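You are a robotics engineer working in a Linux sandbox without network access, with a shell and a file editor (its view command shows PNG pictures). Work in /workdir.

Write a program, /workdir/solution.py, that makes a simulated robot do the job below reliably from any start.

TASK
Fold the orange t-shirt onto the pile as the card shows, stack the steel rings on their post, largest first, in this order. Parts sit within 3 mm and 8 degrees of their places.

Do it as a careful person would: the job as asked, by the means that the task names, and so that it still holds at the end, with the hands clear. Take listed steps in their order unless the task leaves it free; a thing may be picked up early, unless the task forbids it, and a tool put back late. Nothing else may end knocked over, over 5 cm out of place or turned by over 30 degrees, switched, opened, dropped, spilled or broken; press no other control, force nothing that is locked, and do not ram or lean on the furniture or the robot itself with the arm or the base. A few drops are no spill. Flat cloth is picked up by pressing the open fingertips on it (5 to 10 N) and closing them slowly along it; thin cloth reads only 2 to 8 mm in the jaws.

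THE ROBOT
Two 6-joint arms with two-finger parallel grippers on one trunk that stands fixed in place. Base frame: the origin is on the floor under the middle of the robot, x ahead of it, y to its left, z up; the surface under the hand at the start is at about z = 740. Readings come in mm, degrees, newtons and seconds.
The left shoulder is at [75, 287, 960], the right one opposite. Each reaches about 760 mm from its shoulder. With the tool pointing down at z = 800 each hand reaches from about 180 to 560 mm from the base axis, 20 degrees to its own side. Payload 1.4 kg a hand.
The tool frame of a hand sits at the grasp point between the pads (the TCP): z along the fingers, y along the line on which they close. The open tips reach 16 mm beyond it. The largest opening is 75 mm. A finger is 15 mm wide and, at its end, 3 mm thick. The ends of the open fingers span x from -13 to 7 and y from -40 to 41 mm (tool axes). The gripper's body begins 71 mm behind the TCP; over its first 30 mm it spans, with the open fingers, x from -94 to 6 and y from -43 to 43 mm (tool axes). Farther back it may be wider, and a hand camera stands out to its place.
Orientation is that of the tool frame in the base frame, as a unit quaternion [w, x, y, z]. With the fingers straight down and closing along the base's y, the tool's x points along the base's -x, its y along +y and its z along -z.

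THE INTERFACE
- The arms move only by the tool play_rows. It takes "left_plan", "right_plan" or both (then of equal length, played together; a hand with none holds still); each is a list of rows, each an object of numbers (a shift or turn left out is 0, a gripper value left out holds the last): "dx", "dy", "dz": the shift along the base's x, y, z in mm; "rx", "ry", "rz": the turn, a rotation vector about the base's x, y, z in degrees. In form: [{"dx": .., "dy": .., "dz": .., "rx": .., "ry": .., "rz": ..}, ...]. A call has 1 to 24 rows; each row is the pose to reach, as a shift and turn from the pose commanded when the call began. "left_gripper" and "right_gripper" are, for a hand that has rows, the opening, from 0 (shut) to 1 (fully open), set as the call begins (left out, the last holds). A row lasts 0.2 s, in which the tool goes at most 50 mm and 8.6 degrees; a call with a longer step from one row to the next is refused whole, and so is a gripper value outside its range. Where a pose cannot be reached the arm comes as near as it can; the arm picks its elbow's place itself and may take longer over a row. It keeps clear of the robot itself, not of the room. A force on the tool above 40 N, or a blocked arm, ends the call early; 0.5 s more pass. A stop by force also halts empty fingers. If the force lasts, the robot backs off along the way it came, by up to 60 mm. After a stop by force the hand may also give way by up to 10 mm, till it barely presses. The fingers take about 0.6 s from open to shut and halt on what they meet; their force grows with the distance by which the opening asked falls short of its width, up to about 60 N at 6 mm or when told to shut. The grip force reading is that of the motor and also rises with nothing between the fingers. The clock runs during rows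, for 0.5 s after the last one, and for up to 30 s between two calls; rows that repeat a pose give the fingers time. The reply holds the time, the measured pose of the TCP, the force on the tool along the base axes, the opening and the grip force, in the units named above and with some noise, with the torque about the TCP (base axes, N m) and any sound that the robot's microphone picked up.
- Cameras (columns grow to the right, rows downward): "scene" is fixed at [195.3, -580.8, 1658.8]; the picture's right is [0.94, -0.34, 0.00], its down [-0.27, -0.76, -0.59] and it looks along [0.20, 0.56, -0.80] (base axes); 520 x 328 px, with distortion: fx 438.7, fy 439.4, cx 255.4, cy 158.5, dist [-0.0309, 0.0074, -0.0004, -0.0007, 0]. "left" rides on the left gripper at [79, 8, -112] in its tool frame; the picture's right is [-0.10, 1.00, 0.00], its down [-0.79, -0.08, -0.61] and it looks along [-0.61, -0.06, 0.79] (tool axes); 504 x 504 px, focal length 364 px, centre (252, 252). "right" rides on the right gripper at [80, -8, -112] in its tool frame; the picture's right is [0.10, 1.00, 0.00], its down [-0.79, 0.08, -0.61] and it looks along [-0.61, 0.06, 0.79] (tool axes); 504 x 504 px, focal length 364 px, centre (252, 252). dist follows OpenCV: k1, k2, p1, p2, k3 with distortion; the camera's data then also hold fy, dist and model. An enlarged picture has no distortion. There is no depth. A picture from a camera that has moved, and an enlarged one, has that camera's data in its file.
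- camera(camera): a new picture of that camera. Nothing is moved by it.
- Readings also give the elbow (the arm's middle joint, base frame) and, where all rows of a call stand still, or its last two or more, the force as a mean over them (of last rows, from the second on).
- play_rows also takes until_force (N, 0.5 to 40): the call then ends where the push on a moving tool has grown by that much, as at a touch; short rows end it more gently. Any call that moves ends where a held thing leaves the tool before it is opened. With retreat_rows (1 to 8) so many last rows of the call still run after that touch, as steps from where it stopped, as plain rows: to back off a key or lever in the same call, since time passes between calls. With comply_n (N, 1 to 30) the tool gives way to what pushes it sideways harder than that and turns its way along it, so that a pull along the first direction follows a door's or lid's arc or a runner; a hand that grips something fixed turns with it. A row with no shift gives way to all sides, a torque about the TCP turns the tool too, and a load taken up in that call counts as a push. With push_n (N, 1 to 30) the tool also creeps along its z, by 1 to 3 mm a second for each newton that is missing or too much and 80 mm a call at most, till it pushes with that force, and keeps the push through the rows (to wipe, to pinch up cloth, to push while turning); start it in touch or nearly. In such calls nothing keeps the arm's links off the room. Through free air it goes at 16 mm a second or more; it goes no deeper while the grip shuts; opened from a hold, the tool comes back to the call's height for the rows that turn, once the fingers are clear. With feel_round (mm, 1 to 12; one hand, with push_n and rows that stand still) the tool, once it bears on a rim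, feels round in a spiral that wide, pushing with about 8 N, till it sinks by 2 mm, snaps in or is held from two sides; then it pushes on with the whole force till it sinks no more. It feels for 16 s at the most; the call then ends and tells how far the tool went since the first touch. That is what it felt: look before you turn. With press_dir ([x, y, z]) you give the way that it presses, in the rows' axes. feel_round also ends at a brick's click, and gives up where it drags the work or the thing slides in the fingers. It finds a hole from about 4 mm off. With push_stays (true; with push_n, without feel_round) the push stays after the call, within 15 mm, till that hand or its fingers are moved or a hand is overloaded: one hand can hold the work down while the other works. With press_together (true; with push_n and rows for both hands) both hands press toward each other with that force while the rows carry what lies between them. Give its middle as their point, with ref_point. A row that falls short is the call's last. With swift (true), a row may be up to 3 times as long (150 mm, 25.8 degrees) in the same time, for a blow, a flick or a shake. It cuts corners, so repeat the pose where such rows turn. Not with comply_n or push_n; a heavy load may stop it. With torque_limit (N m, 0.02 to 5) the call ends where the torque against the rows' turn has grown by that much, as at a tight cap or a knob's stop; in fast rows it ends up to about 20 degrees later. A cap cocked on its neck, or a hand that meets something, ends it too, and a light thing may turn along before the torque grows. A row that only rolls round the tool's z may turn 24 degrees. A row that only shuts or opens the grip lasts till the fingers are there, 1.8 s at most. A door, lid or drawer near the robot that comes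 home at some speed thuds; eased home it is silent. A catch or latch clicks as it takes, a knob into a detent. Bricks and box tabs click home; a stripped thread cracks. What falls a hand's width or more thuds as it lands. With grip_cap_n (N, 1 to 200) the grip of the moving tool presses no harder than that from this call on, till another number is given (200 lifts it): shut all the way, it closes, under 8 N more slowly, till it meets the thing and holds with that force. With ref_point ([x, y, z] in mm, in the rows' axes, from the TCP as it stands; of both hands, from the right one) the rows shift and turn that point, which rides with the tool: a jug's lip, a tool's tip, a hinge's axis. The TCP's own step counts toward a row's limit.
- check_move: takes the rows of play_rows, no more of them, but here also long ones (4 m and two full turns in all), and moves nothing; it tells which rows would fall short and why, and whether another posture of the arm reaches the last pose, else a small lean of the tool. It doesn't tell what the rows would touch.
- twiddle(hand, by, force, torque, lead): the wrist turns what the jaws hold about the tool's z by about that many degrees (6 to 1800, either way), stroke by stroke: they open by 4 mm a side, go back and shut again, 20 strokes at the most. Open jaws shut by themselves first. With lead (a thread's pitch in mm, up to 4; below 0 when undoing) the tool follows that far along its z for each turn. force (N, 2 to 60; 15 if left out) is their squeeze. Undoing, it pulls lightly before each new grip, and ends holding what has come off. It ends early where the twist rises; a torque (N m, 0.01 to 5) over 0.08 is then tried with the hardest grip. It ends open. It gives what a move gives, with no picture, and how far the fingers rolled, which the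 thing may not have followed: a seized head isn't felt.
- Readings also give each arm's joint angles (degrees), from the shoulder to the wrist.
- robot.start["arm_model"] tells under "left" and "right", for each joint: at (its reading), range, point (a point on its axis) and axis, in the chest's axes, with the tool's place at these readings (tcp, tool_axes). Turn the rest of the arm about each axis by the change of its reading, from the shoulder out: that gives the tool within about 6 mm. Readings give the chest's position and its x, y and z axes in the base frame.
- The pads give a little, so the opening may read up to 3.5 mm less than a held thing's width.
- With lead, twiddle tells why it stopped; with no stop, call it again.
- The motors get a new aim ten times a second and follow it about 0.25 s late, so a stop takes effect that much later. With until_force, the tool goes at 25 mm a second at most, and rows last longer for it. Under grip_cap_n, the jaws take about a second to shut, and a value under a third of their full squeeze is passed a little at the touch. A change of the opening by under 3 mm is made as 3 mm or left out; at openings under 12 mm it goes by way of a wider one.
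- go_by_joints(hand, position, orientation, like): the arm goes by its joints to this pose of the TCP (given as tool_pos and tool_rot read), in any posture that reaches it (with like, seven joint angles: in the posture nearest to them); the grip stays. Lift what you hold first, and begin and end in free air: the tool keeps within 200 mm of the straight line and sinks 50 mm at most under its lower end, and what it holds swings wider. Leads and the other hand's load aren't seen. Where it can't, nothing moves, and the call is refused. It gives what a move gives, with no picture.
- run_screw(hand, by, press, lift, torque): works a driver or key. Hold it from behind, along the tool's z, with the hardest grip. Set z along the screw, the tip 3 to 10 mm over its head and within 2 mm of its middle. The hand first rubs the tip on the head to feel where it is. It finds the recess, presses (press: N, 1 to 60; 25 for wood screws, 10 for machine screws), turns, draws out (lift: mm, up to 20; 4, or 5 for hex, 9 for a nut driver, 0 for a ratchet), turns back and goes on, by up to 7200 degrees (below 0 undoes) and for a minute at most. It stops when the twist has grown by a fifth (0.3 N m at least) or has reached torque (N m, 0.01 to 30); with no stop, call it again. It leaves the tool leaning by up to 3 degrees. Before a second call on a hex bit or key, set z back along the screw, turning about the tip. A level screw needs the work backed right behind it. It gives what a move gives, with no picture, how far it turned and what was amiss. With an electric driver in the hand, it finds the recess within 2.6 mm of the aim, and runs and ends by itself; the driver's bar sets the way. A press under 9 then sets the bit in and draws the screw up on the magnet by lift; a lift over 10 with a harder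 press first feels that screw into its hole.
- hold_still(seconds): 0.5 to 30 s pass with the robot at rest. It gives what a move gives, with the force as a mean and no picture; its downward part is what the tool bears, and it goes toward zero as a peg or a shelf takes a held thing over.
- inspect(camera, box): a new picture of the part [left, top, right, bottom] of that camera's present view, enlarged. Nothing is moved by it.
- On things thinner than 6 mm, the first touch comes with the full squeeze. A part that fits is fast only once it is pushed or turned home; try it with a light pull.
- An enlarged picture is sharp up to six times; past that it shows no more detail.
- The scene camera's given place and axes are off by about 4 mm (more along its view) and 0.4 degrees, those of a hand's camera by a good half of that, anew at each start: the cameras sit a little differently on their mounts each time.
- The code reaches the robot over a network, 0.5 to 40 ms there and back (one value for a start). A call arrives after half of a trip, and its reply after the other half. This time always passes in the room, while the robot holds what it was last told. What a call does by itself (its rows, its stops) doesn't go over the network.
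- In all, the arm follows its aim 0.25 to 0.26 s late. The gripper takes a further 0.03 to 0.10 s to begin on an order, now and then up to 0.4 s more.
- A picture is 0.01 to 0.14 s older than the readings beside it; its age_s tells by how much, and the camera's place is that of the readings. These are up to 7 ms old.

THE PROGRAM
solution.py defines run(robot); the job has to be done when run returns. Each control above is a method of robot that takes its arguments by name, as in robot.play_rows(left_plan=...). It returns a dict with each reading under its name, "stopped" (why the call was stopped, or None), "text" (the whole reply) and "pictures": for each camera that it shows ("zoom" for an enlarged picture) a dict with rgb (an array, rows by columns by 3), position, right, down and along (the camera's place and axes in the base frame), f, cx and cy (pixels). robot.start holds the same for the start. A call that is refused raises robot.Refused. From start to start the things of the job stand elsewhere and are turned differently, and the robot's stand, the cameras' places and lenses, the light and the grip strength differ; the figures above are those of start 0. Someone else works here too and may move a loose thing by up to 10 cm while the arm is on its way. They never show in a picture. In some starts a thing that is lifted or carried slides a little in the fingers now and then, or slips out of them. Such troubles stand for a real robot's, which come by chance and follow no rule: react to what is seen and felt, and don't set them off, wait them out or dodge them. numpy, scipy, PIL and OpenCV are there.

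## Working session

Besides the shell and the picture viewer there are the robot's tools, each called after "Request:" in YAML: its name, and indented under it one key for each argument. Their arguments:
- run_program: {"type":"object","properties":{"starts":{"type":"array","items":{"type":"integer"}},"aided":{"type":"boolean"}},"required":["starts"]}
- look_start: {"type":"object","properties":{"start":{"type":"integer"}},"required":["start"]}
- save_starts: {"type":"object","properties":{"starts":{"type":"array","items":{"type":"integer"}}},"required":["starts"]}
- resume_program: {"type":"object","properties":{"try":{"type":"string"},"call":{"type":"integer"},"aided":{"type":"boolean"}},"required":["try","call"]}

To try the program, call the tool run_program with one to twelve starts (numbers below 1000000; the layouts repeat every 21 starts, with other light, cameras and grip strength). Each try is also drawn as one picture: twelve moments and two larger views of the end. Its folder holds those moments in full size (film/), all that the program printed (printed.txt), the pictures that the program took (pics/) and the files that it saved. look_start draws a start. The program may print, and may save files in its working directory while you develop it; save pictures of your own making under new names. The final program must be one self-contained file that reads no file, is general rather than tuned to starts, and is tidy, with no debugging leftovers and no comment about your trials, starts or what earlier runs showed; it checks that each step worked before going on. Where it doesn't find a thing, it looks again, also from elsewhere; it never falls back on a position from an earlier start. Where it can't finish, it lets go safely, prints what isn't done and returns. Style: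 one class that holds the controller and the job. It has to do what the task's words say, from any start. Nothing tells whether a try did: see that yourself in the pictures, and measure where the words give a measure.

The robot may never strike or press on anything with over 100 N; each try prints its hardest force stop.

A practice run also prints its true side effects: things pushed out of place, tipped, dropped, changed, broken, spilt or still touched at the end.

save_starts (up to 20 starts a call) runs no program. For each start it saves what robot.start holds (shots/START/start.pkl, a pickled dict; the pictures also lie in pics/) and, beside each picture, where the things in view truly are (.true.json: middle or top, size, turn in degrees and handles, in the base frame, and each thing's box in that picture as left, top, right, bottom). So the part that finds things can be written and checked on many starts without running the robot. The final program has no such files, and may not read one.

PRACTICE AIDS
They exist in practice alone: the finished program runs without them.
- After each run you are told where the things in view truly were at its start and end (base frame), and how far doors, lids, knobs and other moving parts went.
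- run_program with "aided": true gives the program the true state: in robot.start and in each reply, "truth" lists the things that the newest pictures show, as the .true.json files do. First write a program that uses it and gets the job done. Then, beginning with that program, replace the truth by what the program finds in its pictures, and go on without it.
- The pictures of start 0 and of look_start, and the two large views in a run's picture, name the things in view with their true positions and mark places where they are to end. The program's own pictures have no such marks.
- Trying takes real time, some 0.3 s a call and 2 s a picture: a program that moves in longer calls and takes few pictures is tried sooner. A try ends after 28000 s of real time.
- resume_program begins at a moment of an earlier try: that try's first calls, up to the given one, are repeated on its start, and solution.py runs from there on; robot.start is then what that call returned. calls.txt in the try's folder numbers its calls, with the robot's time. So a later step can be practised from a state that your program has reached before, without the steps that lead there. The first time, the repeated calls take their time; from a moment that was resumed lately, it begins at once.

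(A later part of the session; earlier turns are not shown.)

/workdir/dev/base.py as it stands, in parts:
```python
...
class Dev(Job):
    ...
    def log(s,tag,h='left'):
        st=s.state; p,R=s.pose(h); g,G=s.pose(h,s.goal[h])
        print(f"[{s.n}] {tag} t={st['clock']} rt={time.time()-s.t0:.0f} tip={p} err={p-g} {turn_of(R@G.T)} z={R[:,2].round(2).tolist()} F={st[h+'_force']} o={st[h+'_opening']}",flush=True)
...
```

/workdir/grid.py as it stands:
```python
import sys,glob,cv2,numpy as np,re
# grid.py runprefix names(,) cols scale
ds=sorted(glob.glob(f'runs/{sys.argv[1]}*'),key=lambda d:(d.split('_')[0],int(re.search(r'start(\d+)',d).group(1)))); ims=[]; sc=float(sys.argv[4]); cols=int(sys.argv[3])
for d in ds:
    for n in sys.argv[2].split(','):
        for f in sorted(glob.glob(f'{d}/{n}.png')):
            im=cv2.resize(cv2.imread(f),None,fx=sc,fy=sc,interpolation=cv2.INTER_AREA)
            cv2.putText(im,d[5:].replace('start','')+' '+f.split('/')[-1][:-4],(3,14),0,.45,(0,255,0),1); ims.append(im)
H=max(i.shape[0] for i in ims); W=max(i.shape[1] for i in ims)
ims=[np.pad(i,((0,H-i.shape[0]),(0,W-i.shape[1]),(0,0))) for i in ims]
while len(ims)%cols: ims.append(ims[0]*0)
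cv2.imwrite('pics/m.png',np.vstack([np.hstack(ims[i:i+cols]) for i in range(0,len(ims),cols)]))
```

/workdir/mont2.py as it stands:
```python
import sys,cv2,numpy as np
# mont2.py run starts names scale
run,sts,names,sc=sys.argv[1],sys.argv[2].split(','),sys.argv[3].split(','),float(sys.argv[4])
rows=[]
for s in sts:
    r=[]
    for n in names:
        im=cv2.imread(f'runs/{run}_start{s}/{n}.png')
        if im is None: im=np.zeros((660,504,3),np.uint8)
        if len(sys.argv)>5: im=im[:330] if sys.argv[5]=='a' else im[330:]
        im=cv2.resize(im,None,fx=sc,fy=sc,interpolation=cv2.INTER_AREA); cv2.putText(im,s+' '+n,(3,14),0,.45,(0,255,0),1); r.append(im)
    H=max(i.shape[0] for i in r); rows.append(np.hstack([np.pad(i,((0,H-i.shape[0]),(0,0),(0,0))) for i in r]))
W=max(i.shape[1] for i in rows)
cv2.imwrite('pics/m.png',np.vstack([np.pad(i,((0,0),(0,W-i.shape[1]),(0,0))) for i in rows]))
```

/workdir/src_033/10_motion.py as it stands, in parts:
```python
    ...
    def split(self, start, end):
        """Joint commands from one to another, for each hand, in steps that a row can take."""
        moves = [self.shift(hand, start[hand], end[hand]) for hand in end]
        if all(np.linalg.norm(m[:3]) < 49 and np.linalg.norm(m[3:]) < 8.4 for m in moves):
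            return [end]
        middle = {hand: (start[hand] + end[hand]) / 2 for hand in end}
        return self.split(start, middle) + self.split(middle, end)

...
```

```bash
cd /workdir; python3 grid.py 034 res0 4 1.1; for d in runs/034_start*; do echo == $d $(head -1 $d/log.txt | grep -oE "'hemlean.*'slide': [0-9.]+"); grep -E "near|pile2|behind.*True|lifted|UNFIN|STOP|NOTE|Traceback|unpatted|RESULT" $d/log.txt | grep -v "^{" | cut -c1-170; done
```

```text
== runs/034_start2268 'hemlean': -25, 'bite': 62, 'tilt': 11, 'inside': 6, 'slide': 0.5
  near 0 (array([-3.6, -0.1]), np.float64(-4.7))
  near 90 (array([-7.1, -3.8]), np.float64(-4.8))
pile2 [ 282.7 -177.3   -1.8] true [ 288. -175.    3.] err [-5.4 -2. ] -4.8
  lifted [[90, 55, 90], [81, -52, 83], [121, 31, 48], [108, -20, 57], [75, -3, 61]] top 113.0
  unpatted top 42.0 [[-79, 93], [-76, -73], [112, -82], [126, 80]] neck [85, -3, 58]
RESULT rect [[-81, 92], [-74, -78], [112, -82], [128, 79]] own [[118, 43, 59], [113, -52, 56], [15, 41, 57], [27, -13, 51], [84, -2, 57]] top 80.0 pile [ 288. -175.    3.
== runs/034_start2290 'hemlean': 10, 'bite': 72, 'tilt': 11, 'inside': 13, 'slide': 0.5
  near 0 (array([-0.2,  8.4]), np.float64(0.1))
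  near 90 (array([-6.7, 12.6]), np.float64(1.6))
pile2 [288.7 -81.4  -0.5] true [292. -92.  -1.] err [-3.5 10.5] 0.5
  lifted [[106, 55, 102], [94, -50, 99], [145, 76, 48], [123, -20, 56], [94, 0, 61]] top 116.0
  unpatted top 46.0 [[-90, 92], [-81, -74], [104, -64], [102, 89]] neck [83, 2, 62]
RESULT rect [[-92, 90], [-83, -75], [100, -72], [102, 89]] own [[99, 46, 51], [98, -36, 52], [-2, 84, 51], [15, -13, 64], [83, 2, 60]] top 82.0 pile [292. -92.  -1.]
== runs/034_start2312 'hemlean': -25, 'bite': 62, 'tilt': 16, 'inside': 13, 'slide': 0.5
  near 0 (array([-3.7, -4.8]), np.float64(3.3))
  near 90 (array([ 7.8, -3.8]), np.float64(-0.2))
pile2 [ 290.3 -166.2    5.6] true [ 288. -162.    4.] err [ 2.  -4.3] 1.6
  lifted [[112, 43, 84], [95, -63, 109], [135, 51, 40], [123, 10, 45], [87, 8, 65]] top 111.0
  unpatted top 41.0 [[-80, 76], [-51, -93], [116, -82], [112, 104]] neck [108, 19, 58]
RESULT rect [[-84, 75], [-54, -95], [117, -82], [112, 104]] own [[110, 56, 60], [122, -44, 47], [18, 60, 51], [34, 16, 60], [106, 20, 56]] top 78.0 pile [ 288. -162.    4
== runs/034_start2334 'hemlean': 10, 'bite': 72, 'tilt': 16, 'inside': 6, 'slide': 0.5
  near 0 (array([-1. , -4.1]), np.float64(-3.1))
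  near 90 (array([-2.3, -6.7]), np.float64(-2.5))
pile2 [ 298.4 -146.4   -2.4] true [ 300. -141.    0.] err [-1.6 -5.4] -2.4
  lifted [[97, 70, 73], [102, -59, 73], [143, 21, 38], [130, -12, 35], [79, -1, 69]] top 111.0
  unpatted top 53.0 [[-112, 42], [-63, -123], [107, -91], [112, 92]] neck [-19, -88, 77]
RESULT rect [[-115, 44], [-65, -123], [105, -98], [113, 90]] own [[107, 60, 66], [97, -62, 61], [-39, 20, 70], [-9, -29, 57], [-21, -87, 77]] top 90.0 pile [ 300. -141.  
== runs/034_start2357 'hemlean': 10, 'bite': 62, 'tilt': 11, 'inside': 13, 'slide': 0.38
  near 0 (array([-4.5, -0.3]), np.float64(0.7))
  near 90 (array([-1.5, -4.3]), np.float64(1.0))
pile2 [ 282.  -100.4    2.8] true [285. -98.   2.] err [-3.  -2.3] 0.8
  corner [-2.  58.6]  corner [ 12.  -73.6]STOP 119 stopped in row 1 (left hand): the held thing left the tool; the commanded pose is now the measured one
  lifted [[90, 55, 91], [88, -66, 76], [124, 59, 39], [126, -48, 24], [78, -2, 72]] top 110.0
  unpatted top 45.0 [[-74, 95], [-89, -88], [95, -87], [110, 90]] neck [62, -5, 68]
RESULT rect [[-75, 94], [-91, -87], [107, -85], [112, 90]] own [[104, 38, 60], [98, -52, 65], [3, 53, 51], [-11, -56, 55], [65, -6, 60]] top 84.0 pile [285. -98.   2.]
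== runs/034_start2379 'hemlean': -25, 'bite': 72, 'tilt': 11, 'inside': 6, 'slide': 0.38
  near 0 (array([-3.9, -4.5]), np.float64(0.1))
  near 90 (array([ 2.9, -7.6]), np.float64(0.2))
pile2 [ 291.7 -127.1    2.1] true [ 292. -121.    2.] err [-0.5 -6.1] 0.1
  corner [-6.  63.5]  corner [  5.  -69.5]STOP 125 stopped in row 1 (right hand): the held thing left the tool; the commanded pose is now the measured one
  lifted [[98, 64, 82], [88, -56, 93], [118, 23, 68], [109, -55, 37], [84, 12, 74]] top 115.0
  unpatted top 39.0 [[-88, 74], [-90, -87], [118, -76], [114, 87]] neck [84, 3, 54]
RESULT rect [[-90, 75], [-93, -82], [119, -78], [115, 88]] own [[106, 56, 71], [110, -46, 62], [7, 18, 50], [0, -66, 59], [84, 5, 48]] top 76.0 pile [ 292. -121.    2.]
== runs/034_start2402 'hemlean': 10, 'bite': 62, 'tilt': 16, 'inside': 6, 'slide': 0.38
  near 0 (array([-5. ,  0.6]), np.float64(-0.3))
  near 90 (array([-0.3,  5.3]), np.float64(-2.4))
pile2 [ 294.3 -148.1   -1.1] true [ 297. -151.    0.] err [-2.7  2.9] -1.1
  corner [-5. 53.]  corner [ -6. -57.]STOP 114 stopped in row 1 (right hand): the force on the tool passed its limit at 40 N (the readings are from after the stop); the c
  lifted [[81, 76, 89], [54, -25, 67], [125, 56, 31], [120, -78, 28], [74, 0, 63]] top 104.0
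  unpatted top 47.0 [[-86, 80], [-80, -82], [112, -46], [128, 101]] neck [74, 9, 63]
RESULT rect [[-86, 81], [-82, -80], [129, -29], [127, 102]] own [[119, 86, 48], [108, -1, 59], [-6, 66, 53], [2, -64, 56], [77, 10, 60]] top 78.0 pile [ 297. -151.    0.]
== runs/034_start2424 'hemlean': -25, 'bite': 72, 'tilt': 16, 'inside': 13, 'slide': 0.38
  near 0 (array([-4.6,  1.1]), np.float64(-3.8))
  near 90 (array([-4.8,  1.1]), np.float64(-2.7))
pile2 [ 284.2 -176.3    1.7] true [ 289. -177.    5.] err [-4.7  1.1] -3.3
STOP 118 stopped in row 1 (right hand): the held thing left the tool; the commanded pose is now the measured one
  lifted [[101, 72, 92], [75, -51, 83], [121, 41, 57], [122, -53, 37], [82, 1, 67]] top 115.0
NOTE 131 {'right hand out of reach, approached as far as the arm can': "row 3 (row 3: the arm would meet the robot's body; short by 4.0 mm and 1.0 degrees)"}
  unpatted top 114.0 [[-177, 87], [-146, -83], [-31, -18], [-53, 92]] neck [-169, -1, 118]
RESULT rect [[-136, -95], [-63, -112], [16, 30], [-119, 72]] own [[-123, -34, 112], [-79, -99, 178], [-63, 4, 88], [-106, -71, 77], [-129, -14, 91]] top 275.0 pile [ 290.
== runs/034_start2447 'hemlean': -25, 'bite': 56, 'tilt': 14, 'inside': 13, 'slide': 0.5
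  near 0 (array([-4.1,  4.7]), np.float64(3.6))
  near 90 (array([-1.6,  8. ]), np.float64(1.5))
pile2 [ 289.9 -233.7    4.6] true [ 293. -240.    2.] err [-2.9  6.4] 2.6
  lifted [[83, 50, 76], [79, -48, 90], [116, 56, 15], [120, -74, 34], [54, -10, 42]] top 107.0
  behind left True
  lifted [[120, 38, 87], [78, -50, 90], [160, 49, 41], [113, -75, 30], [87, 3, 76]] top 113.0
  unpatted top 54.0 [[-79, 66], [-69, -86], [110, -47], [103, 80]] neck [77, 3, 77]
NOTE 182 {'right hand out of reach, approached as far as the arm can': "row 1 (row 1: the arm would meet the robot's body; short by 30.0 mm and 1.0 degrees)"}
NOTE 183 {'right hand out of reach, approached as far as the arm can': "row 1 (row 1: the arm would meet the robot's body; short by 5.0 mm and 2.0 degrees)"}
RESULT rect [[-82, 67], [-71, -87], [107, -57], [113, 86]] own [[109, 39, 55], [95, -21, 47], [7, 60, 51], [11, -70, 59], [77, 4, 70]] top 87.0 pile [ 293. -240.    2.]
== runs/034_start2470 'hemlean': 10, 'bite': 56, 'tilt': 14, 'inside': 18, 'slide': 0.5
  near 0 (array([-3.5,  0.5]), np.float64(0.5))
  near 90 (array([0.2, 4.1]), np.float64(0.8))
pile2 [ 293.3 -168.7    1.6] true [ 295. -171.    1.] err [-1.6  2.3] 0.6
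  lifted [[93, 77, 104], [90, -56, 100], [130, 63, 46], [110, -59, 35], [80, 0, 66]] top 108.0
  unpatted top 65.0 [[-72, 80], [-85, -90], [106, -69], [106, 80]] neck [52, -5, 77]
RESULT rect [[-74, 80], [-86, -89], [108, -71], [107, 83]] own [[109, 60, 51], [98, -54, 50], [8, 58, 51], [18, -63, 64], [92, -1, 63]] top 82.0 pile [ 295. -171.    1.]
== runs/034_start2495 'hemlean': -25, 'bite': 66, 'tilt': 14, 'inside': 8, 'slide': 0.5
  near 0 (array([-1.6,  1.7]), np.float64(2.6))
  near 90 (array([2.3, 9.2]), np.float64(-5.1))
pile2 [ 295.7 -149.6   -4.8] true [ 295. -155.   -4.] err [0.3 5.5] -0.8
STOP 119 stopped in row 1 (left hand): the force on the tool passed its limit at 40 N (the readings are from after the stop); the commanded pose is now the measured one
STOP 121 stopped in row 1 (left hand): the held thing left the tool; the commanded pose is now the measured one
  lifted [[104, 78, 102], [91, -52, 97], [131, 66, 31], [127, -57, 31], [89, 1, 72]] top 110.0
  unpatted top 40.0 [[-88, -73], [117, -68], [111, 102], [-93, 98]] neck [91, 6, 63]
RESULT rect [[-88, -73], [117, -69], [116, 102], [-93, 98]] own [[114, 58, 55], [110, -39, 56], [4, 72, 52], [6, -51, 55], [91, 4, 59]] top 74.0 pile [ 295. -155.   -4.]
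== runs/034_start2518 'hemlean': 10, 'bite': 56, 'tilt': 18, 'inside': 8, 'slide': 0.5
  near 0 (array([-3.7, -1.5]), np.float64(3.9))
  near 90 (array([3., 8.]), np.float64(2.5))
pile2 [ 304.3 -251.8    9.1] true [ 305. -255.    6.] err [-0.4  3.2] 3.1
  lifted [[85, 60, 83], [83, -59, 102], [116, 56, 17], [111, -67, 38], [61, -28, 45]] top 108.0
  behind left True
  lifted [[127, 79, 79], [84, -58, 97], [150, 48, 18], [110, -69, 35], [66, -20, 41]] top 110.0
  behind left True
  corner [55.  46.4]STOP 155 stopped in row 3 (left hand): the force on the tool passed its limit at 40 N (the readings are from after the stop); the commanded pose is no
STOP 162 stopped in row 1 (left hand): the force on the tool passed its limit at 40 N (the readings are from after the stop); the commanded pose is now the measured one
  lifted [[88, 86, 11], [89, -51, 116], [158, 42, 18], [111, -66, 50], [78, -19, 55]] top 121.0
  behind left True
UNFINISHED the folded shirt could not be picked up
```

View /workdir/pics/m.png

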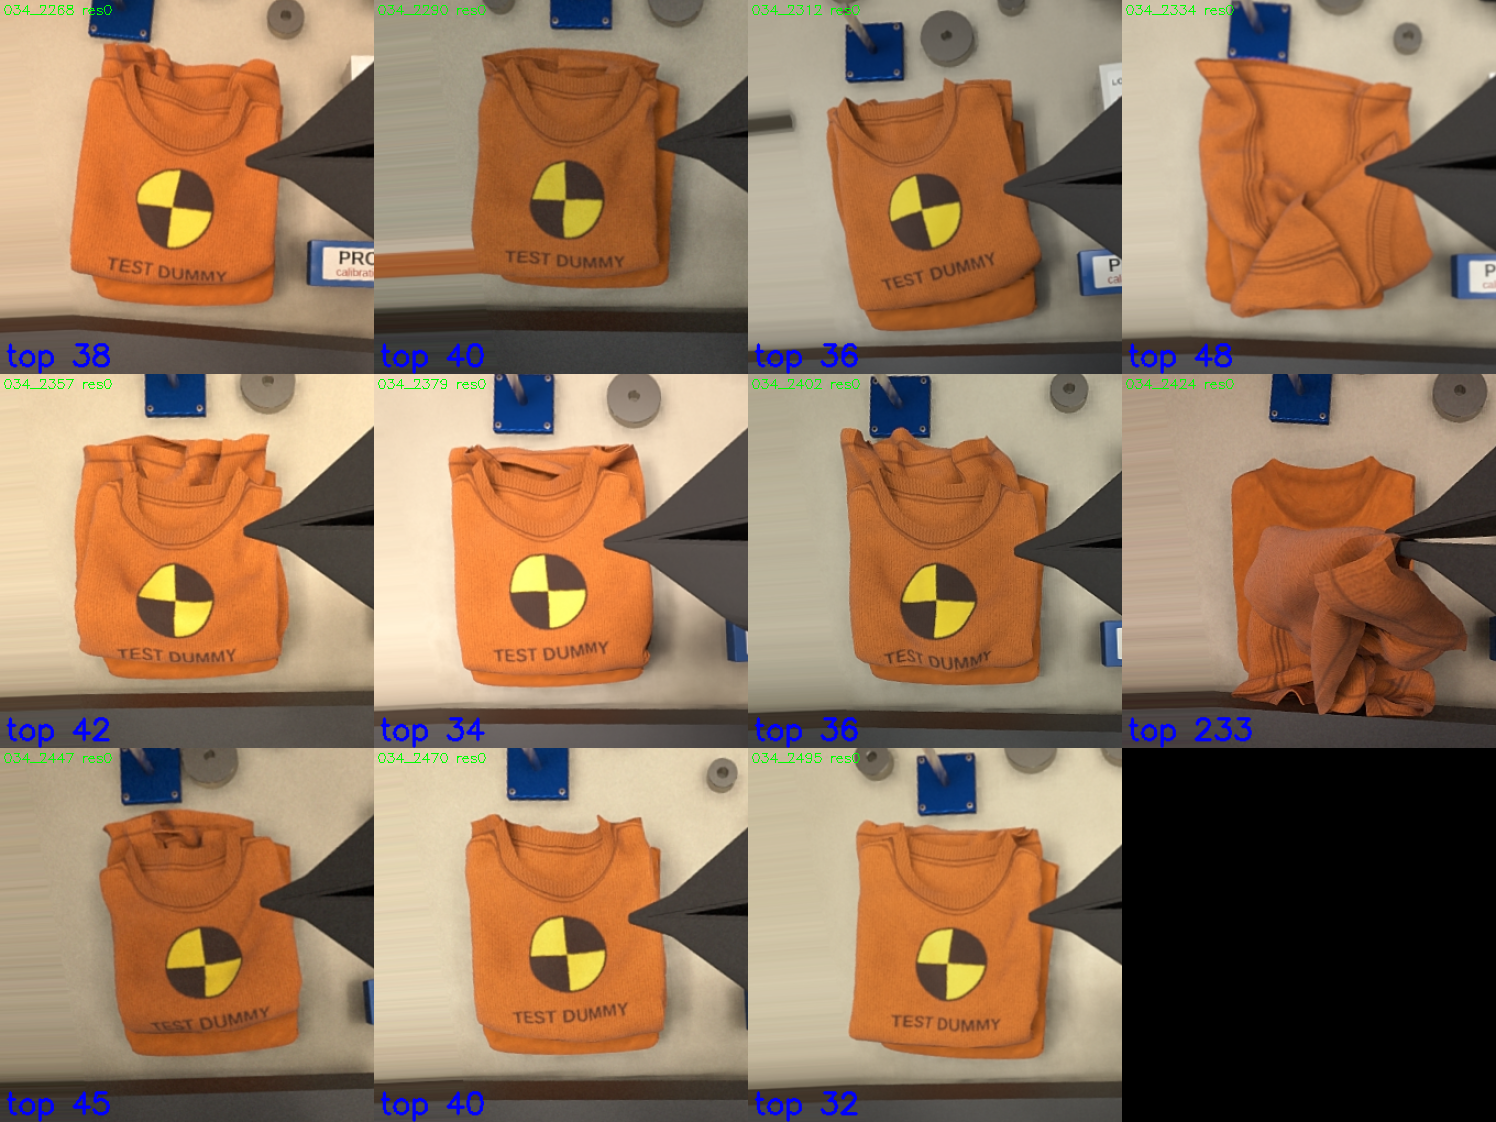

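```bash
cd /workdir; python3 grid.py 034 side 4 0.75; cat > st.py <<'E'
import sys,glob,re,ast,numpy as np
for d in sorted(glob.glob(f'runs/{sys.argv[1]}_start*')):
    L=open(d+'/log.txt').read(); o=eval(L.split('\n')[0])
    g=lambda tag:[(np.array(ast.literal_eval(m[0])),m[1]) for m in re.findall(tag+r'.*?(\[\[.*?\]\]) top ([\d.]+)',L)]
    s=d[-4:]+' '
    t=g('turned')
    if len(t)>1: s+=f"cuffs R{t[-1][0][3][1]:4d} L{-t[-1][0][2][1]:4d} top{t[-1][1][:-2]} | "
    f=g('  freed'); l=g('  laid')
    if f: P=f[0][0]; s+=f"hem R{P[0][0]-P[4][0]:4d} L{P[1][0]-P[4][0]:4d} | "
    m=re.search(r'turn \(array.*?\), np.float64\(([\d.]+)\), np.float64\(([\d.]+)',L)
    if m: s+=f"len {float(m[1]):.0f} w {2*float(m[2]):.0f} "
    for n in (4,5,6):
        x=g(f'\no{n}')
        if x: P=x[0][0]; u=P[4][:2]-(P[2][:2]+P[3][:2])/2; last=P
    h=g('  held')
    if len(h)>1: P=h[1][0]; s+=f"| pinched hem {P[0][0]} {P[1][0]} neck {P[4][0]} "
    h=g('  hang')
    if h: P=h[0][0]; s+=f"| hang z {P[0][2]} {P[1][2]} n {P[4][2]} cuffs {P[2][2]} {P[3][2]} "
    m=re.findall(r'RESULT rect (\[\[.*?\]\]) own (\[\[.*?\]\]) top ([\d.]+)',L)
    if m:
        R,P=np.array(ast.literal_eval(m[-1][0])),np.array(ast.literal_eval(m[-1][1])); u=np.sort(R[:,0]); v=np.sort(R[:,1])
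        s+=f"| fold {u[0]} {u[1]} far {u[2]} {u[3]} v {v[0]} {v[1]} {v[2]} {v[3]} hem {P[0][0]} {P[1][0]} neck {P[4][0]},{P[4][1]} top {float(m[-1][2])-42:.0f}"
    print(s); print('    ',{k:v for k,v in o.items() if k in sys.argv[2].split(',')})
E
python3 st.py 034 hemlean,cuff
```

```text
2268 cuffs R  16 L  17 top44 | hem R   4 L   1 | len 215 w 176 | pinched hem 68 61 neck 53 | hang z 240 243 n 216 cuffs 185 201 | fold -81 -74 far 112 128 v -82 -78 79 92 hem 118 113 neck 84,-2 top 38
     {'hemlean': -25, 'cuff': {-1: (-25, 0, 22, 6, 28), 1: (25, 10, -30, 18, 60)}}
2290 cuffs R  28 L  68 top28 | hem R -23 L -33 | len 223 w 164 | pinched hem 84 73 neck 68 | hang z 244 241 n 200 cuffs 174 187 | fold -92 -83 far 100 102 v -75 -72 89 90 hem 99 98 neck 83,2 top 40
     {'hemlean': 10, 'cuff': {-1: (25, 10, -30, 18, 60), 1: (-25, 10, 0, 0, 60)}}
2312 cuffs R  -4 L  47 top33 | hem R -25 L -11 | len 229 w 182 | pinched hem 85 68 neck 62 | hang z 241 273 n 224 cuffs 185 199 | fold -84 -54 far 112 117 v -95 -82 75 104 hem 110 122 neck 106,20 top 36
     {'hemlean': -25, 'cuff': {-1: (-25, 10, 0, 0, 60), 1: (-25, 0, 22, 6, 28)}}
2334 cuffs R  20 L   6 top46 | hem R  14 L -15 | len 213 w 184 | pinched hem 72 80 neck 62 | hang z 205 222 n 161 cuffs 127 165 | fold -115 -65 far 105 113 v -123 -98 44 90 hem 107 97 neck -21,-87 top 48
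     {'hemlean': 10, 'cuff': {-1: (-25, 0, 22, 6, 28), 1: (25, 10, -30, 18, 60)}}
2357 cuffs R  52 L  53 top28 | hem R -11 L -13 | len 216 w 183 | pinched hem 70 66 neck 55 | hang z 238 230 n 221 cuffs 172 161 | fold -91 -75 far 107 112 v -87 -85 90 94 hem 104 98 neck 65,-6 top 42
     {'hemlean': 10, 'cuff': {-1: (25, 10, -30, 18, 60), 1: (-25, 10, 0, 0, 60)}}
2379 cuffs R  70 L  -4 top42 | hem R   0 L -12 | len 218 w 179 | pinched hem 77 65 neck 63 | hang z 228 246 n 222 cuffs 197 182 | fold -93 -90 far 115 119 v -82 -78 75 88 hem 106 110 neck 84,5 top 34
     {'hemlean': -25, 'cuff': {-1: (-25, 10, 0, 0, 60), 1: (-25, 0, 22, 6, 28)}}
2402 cuffs R  69 L  61 top26 | hem R  11 L   5 | len 210 w 186 | pinched hem 57 30 neck 48 | hang z 231 214 n 208 cuffs 156 164 | fold -86 -82 far 127 129 v -80 -29 81 102 hem 119 108 neck 77,10 top 36
     {'hemlean': 10, 'cuff': {-1: (-25, 0, 22, 6, 28), 1: (-25, 10, 0, 0, 60)}}
2424 cuffs R  63 L   1 top51 | hem R   1 L  -2 | len 210 w 178 | pinched hem 78 52 neck 55 | hang z 211 218 n 192 cuffs 169 166 | fold -136 -119 far -63 16 v -112 -95 30 72 hem -123 -79 neck -129,-14 top 233
     {'hemlean': -25, 'cuff': {-1: (25, 10, -30, 18, 60), 1: (-25, 0, 22, 6, 28)}}
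2447 cuffs R  67 L  61 top26 | hem R -11 L -21 | len 217 w 175 | pinched hem 60 60 neck 44 | hang z 239 247 n 222 cuffs 180 182 | fold -82 -71 far 107 113 v -87 -57 67 86 hem 109 95 neck 77,4 top 45
     {'hemlean': -25, 'cuff': {-1: (-25, 10, 0, 0, 60), 1: (25, 10, -30, 18, 60)}}
2470 cuffs R  63 L  37 top32 | hem R -23 L -24 | len 226 w 178 | pinched hem 71 69 neck 55 | hang z 263 259 n 226 cuffs 194 192 | fold -86 -74 far 107 108 v -89 -71 80 83 hem 109 98 neck 92,-1 top 40
     {'hemlean': 10, 'cuff': {-1: (-25, 0, 22, 6, 28), 1: (-25, 10, 0, 0, 60)}}
2495 cuffs R  64 L  36 top40 | hem R -24 L -10 | len 221 w 185 | pinched hem 78 70 neck 66 | hang z 252 251 n 223 cuffs 167 174 | fold -93 -88 far 116 117 v -73 -69 98 102 hem 114 110 neck 91,4 top 32
     {'hemlean': -25, 'cuff': {-1: (25, 10, -30, 18, 60), 1: (-25, 0, 22, 6, 28)}}
2518 cuffs R  64 L  60 top28 | hem R -18 L -17 | len 217 w 175 | pinched hem 64 58 neck 45 
     {'hemlean': 10, 'cuff': {-1: (-25, 10, 0, 0, 60), 1: (25, 10, -30, 18, 60)}}
```

View /workdir/pics/m.png

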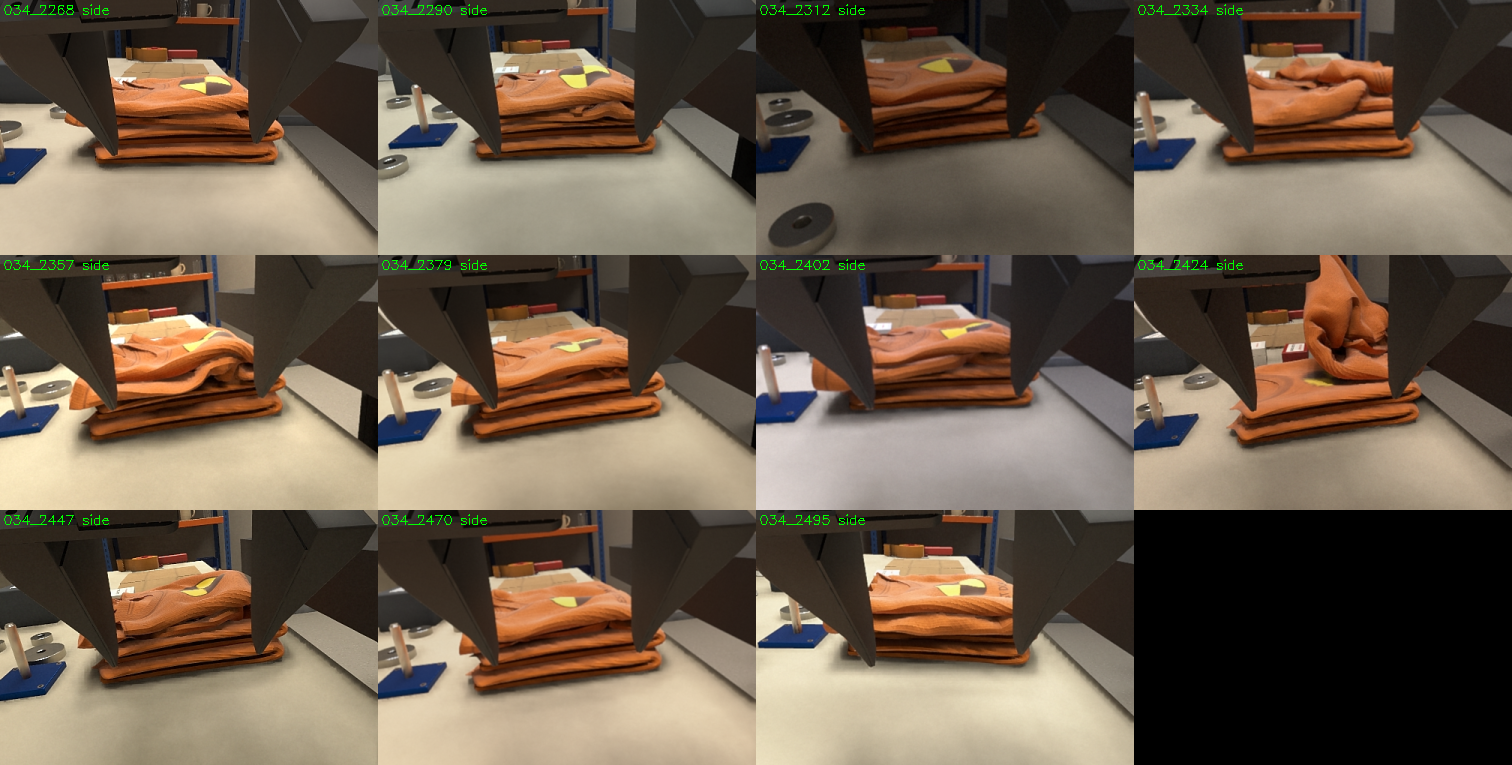

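```bash
cd /workdir; python3 - <<'E'
import cv2,glob,numpy as np
ims=[]
for d in sorted(glob.glob('runs/034_start*')):
    f=sorted(glob.glob(d+'/o[5-9].png'))[-1]; im=cv2.imread(f)[150:480,80:400]; im=cv2.resize(im,None,fx=1.2,fy=1.2); cv2.putText(im,d[-4:]+f[-6:-4],(3,14),0,.5,(0,255,0),1); ims.append(im)
cv2.imwrite('pics/m1.png',np.vstack([np.hstack(ims[i:i+4]) for i in (0,4,8)]))
E
python3 mont2.py 034 2334,2518,2495 tp,t0,tl,t1,t2,t3 0.5
```

```text
[ WARN:0@0.142] global loadsave.cpp:275 findDecoder imread_('runs/034_start2518/t1.png'): can't open/read file: check file path/integrity
[ WARN:0@0.143] global loadsave.cpp:275 findDecoder imread_('runs/034_start2518/t2.png'): can't open/read file: check file path/integrity
[ WARN:0@0.143] global loadsave.cpp:275 findDecoder imread_('runs/034_start2518/t3.png'): can't open/read file: check file path/integrity
```

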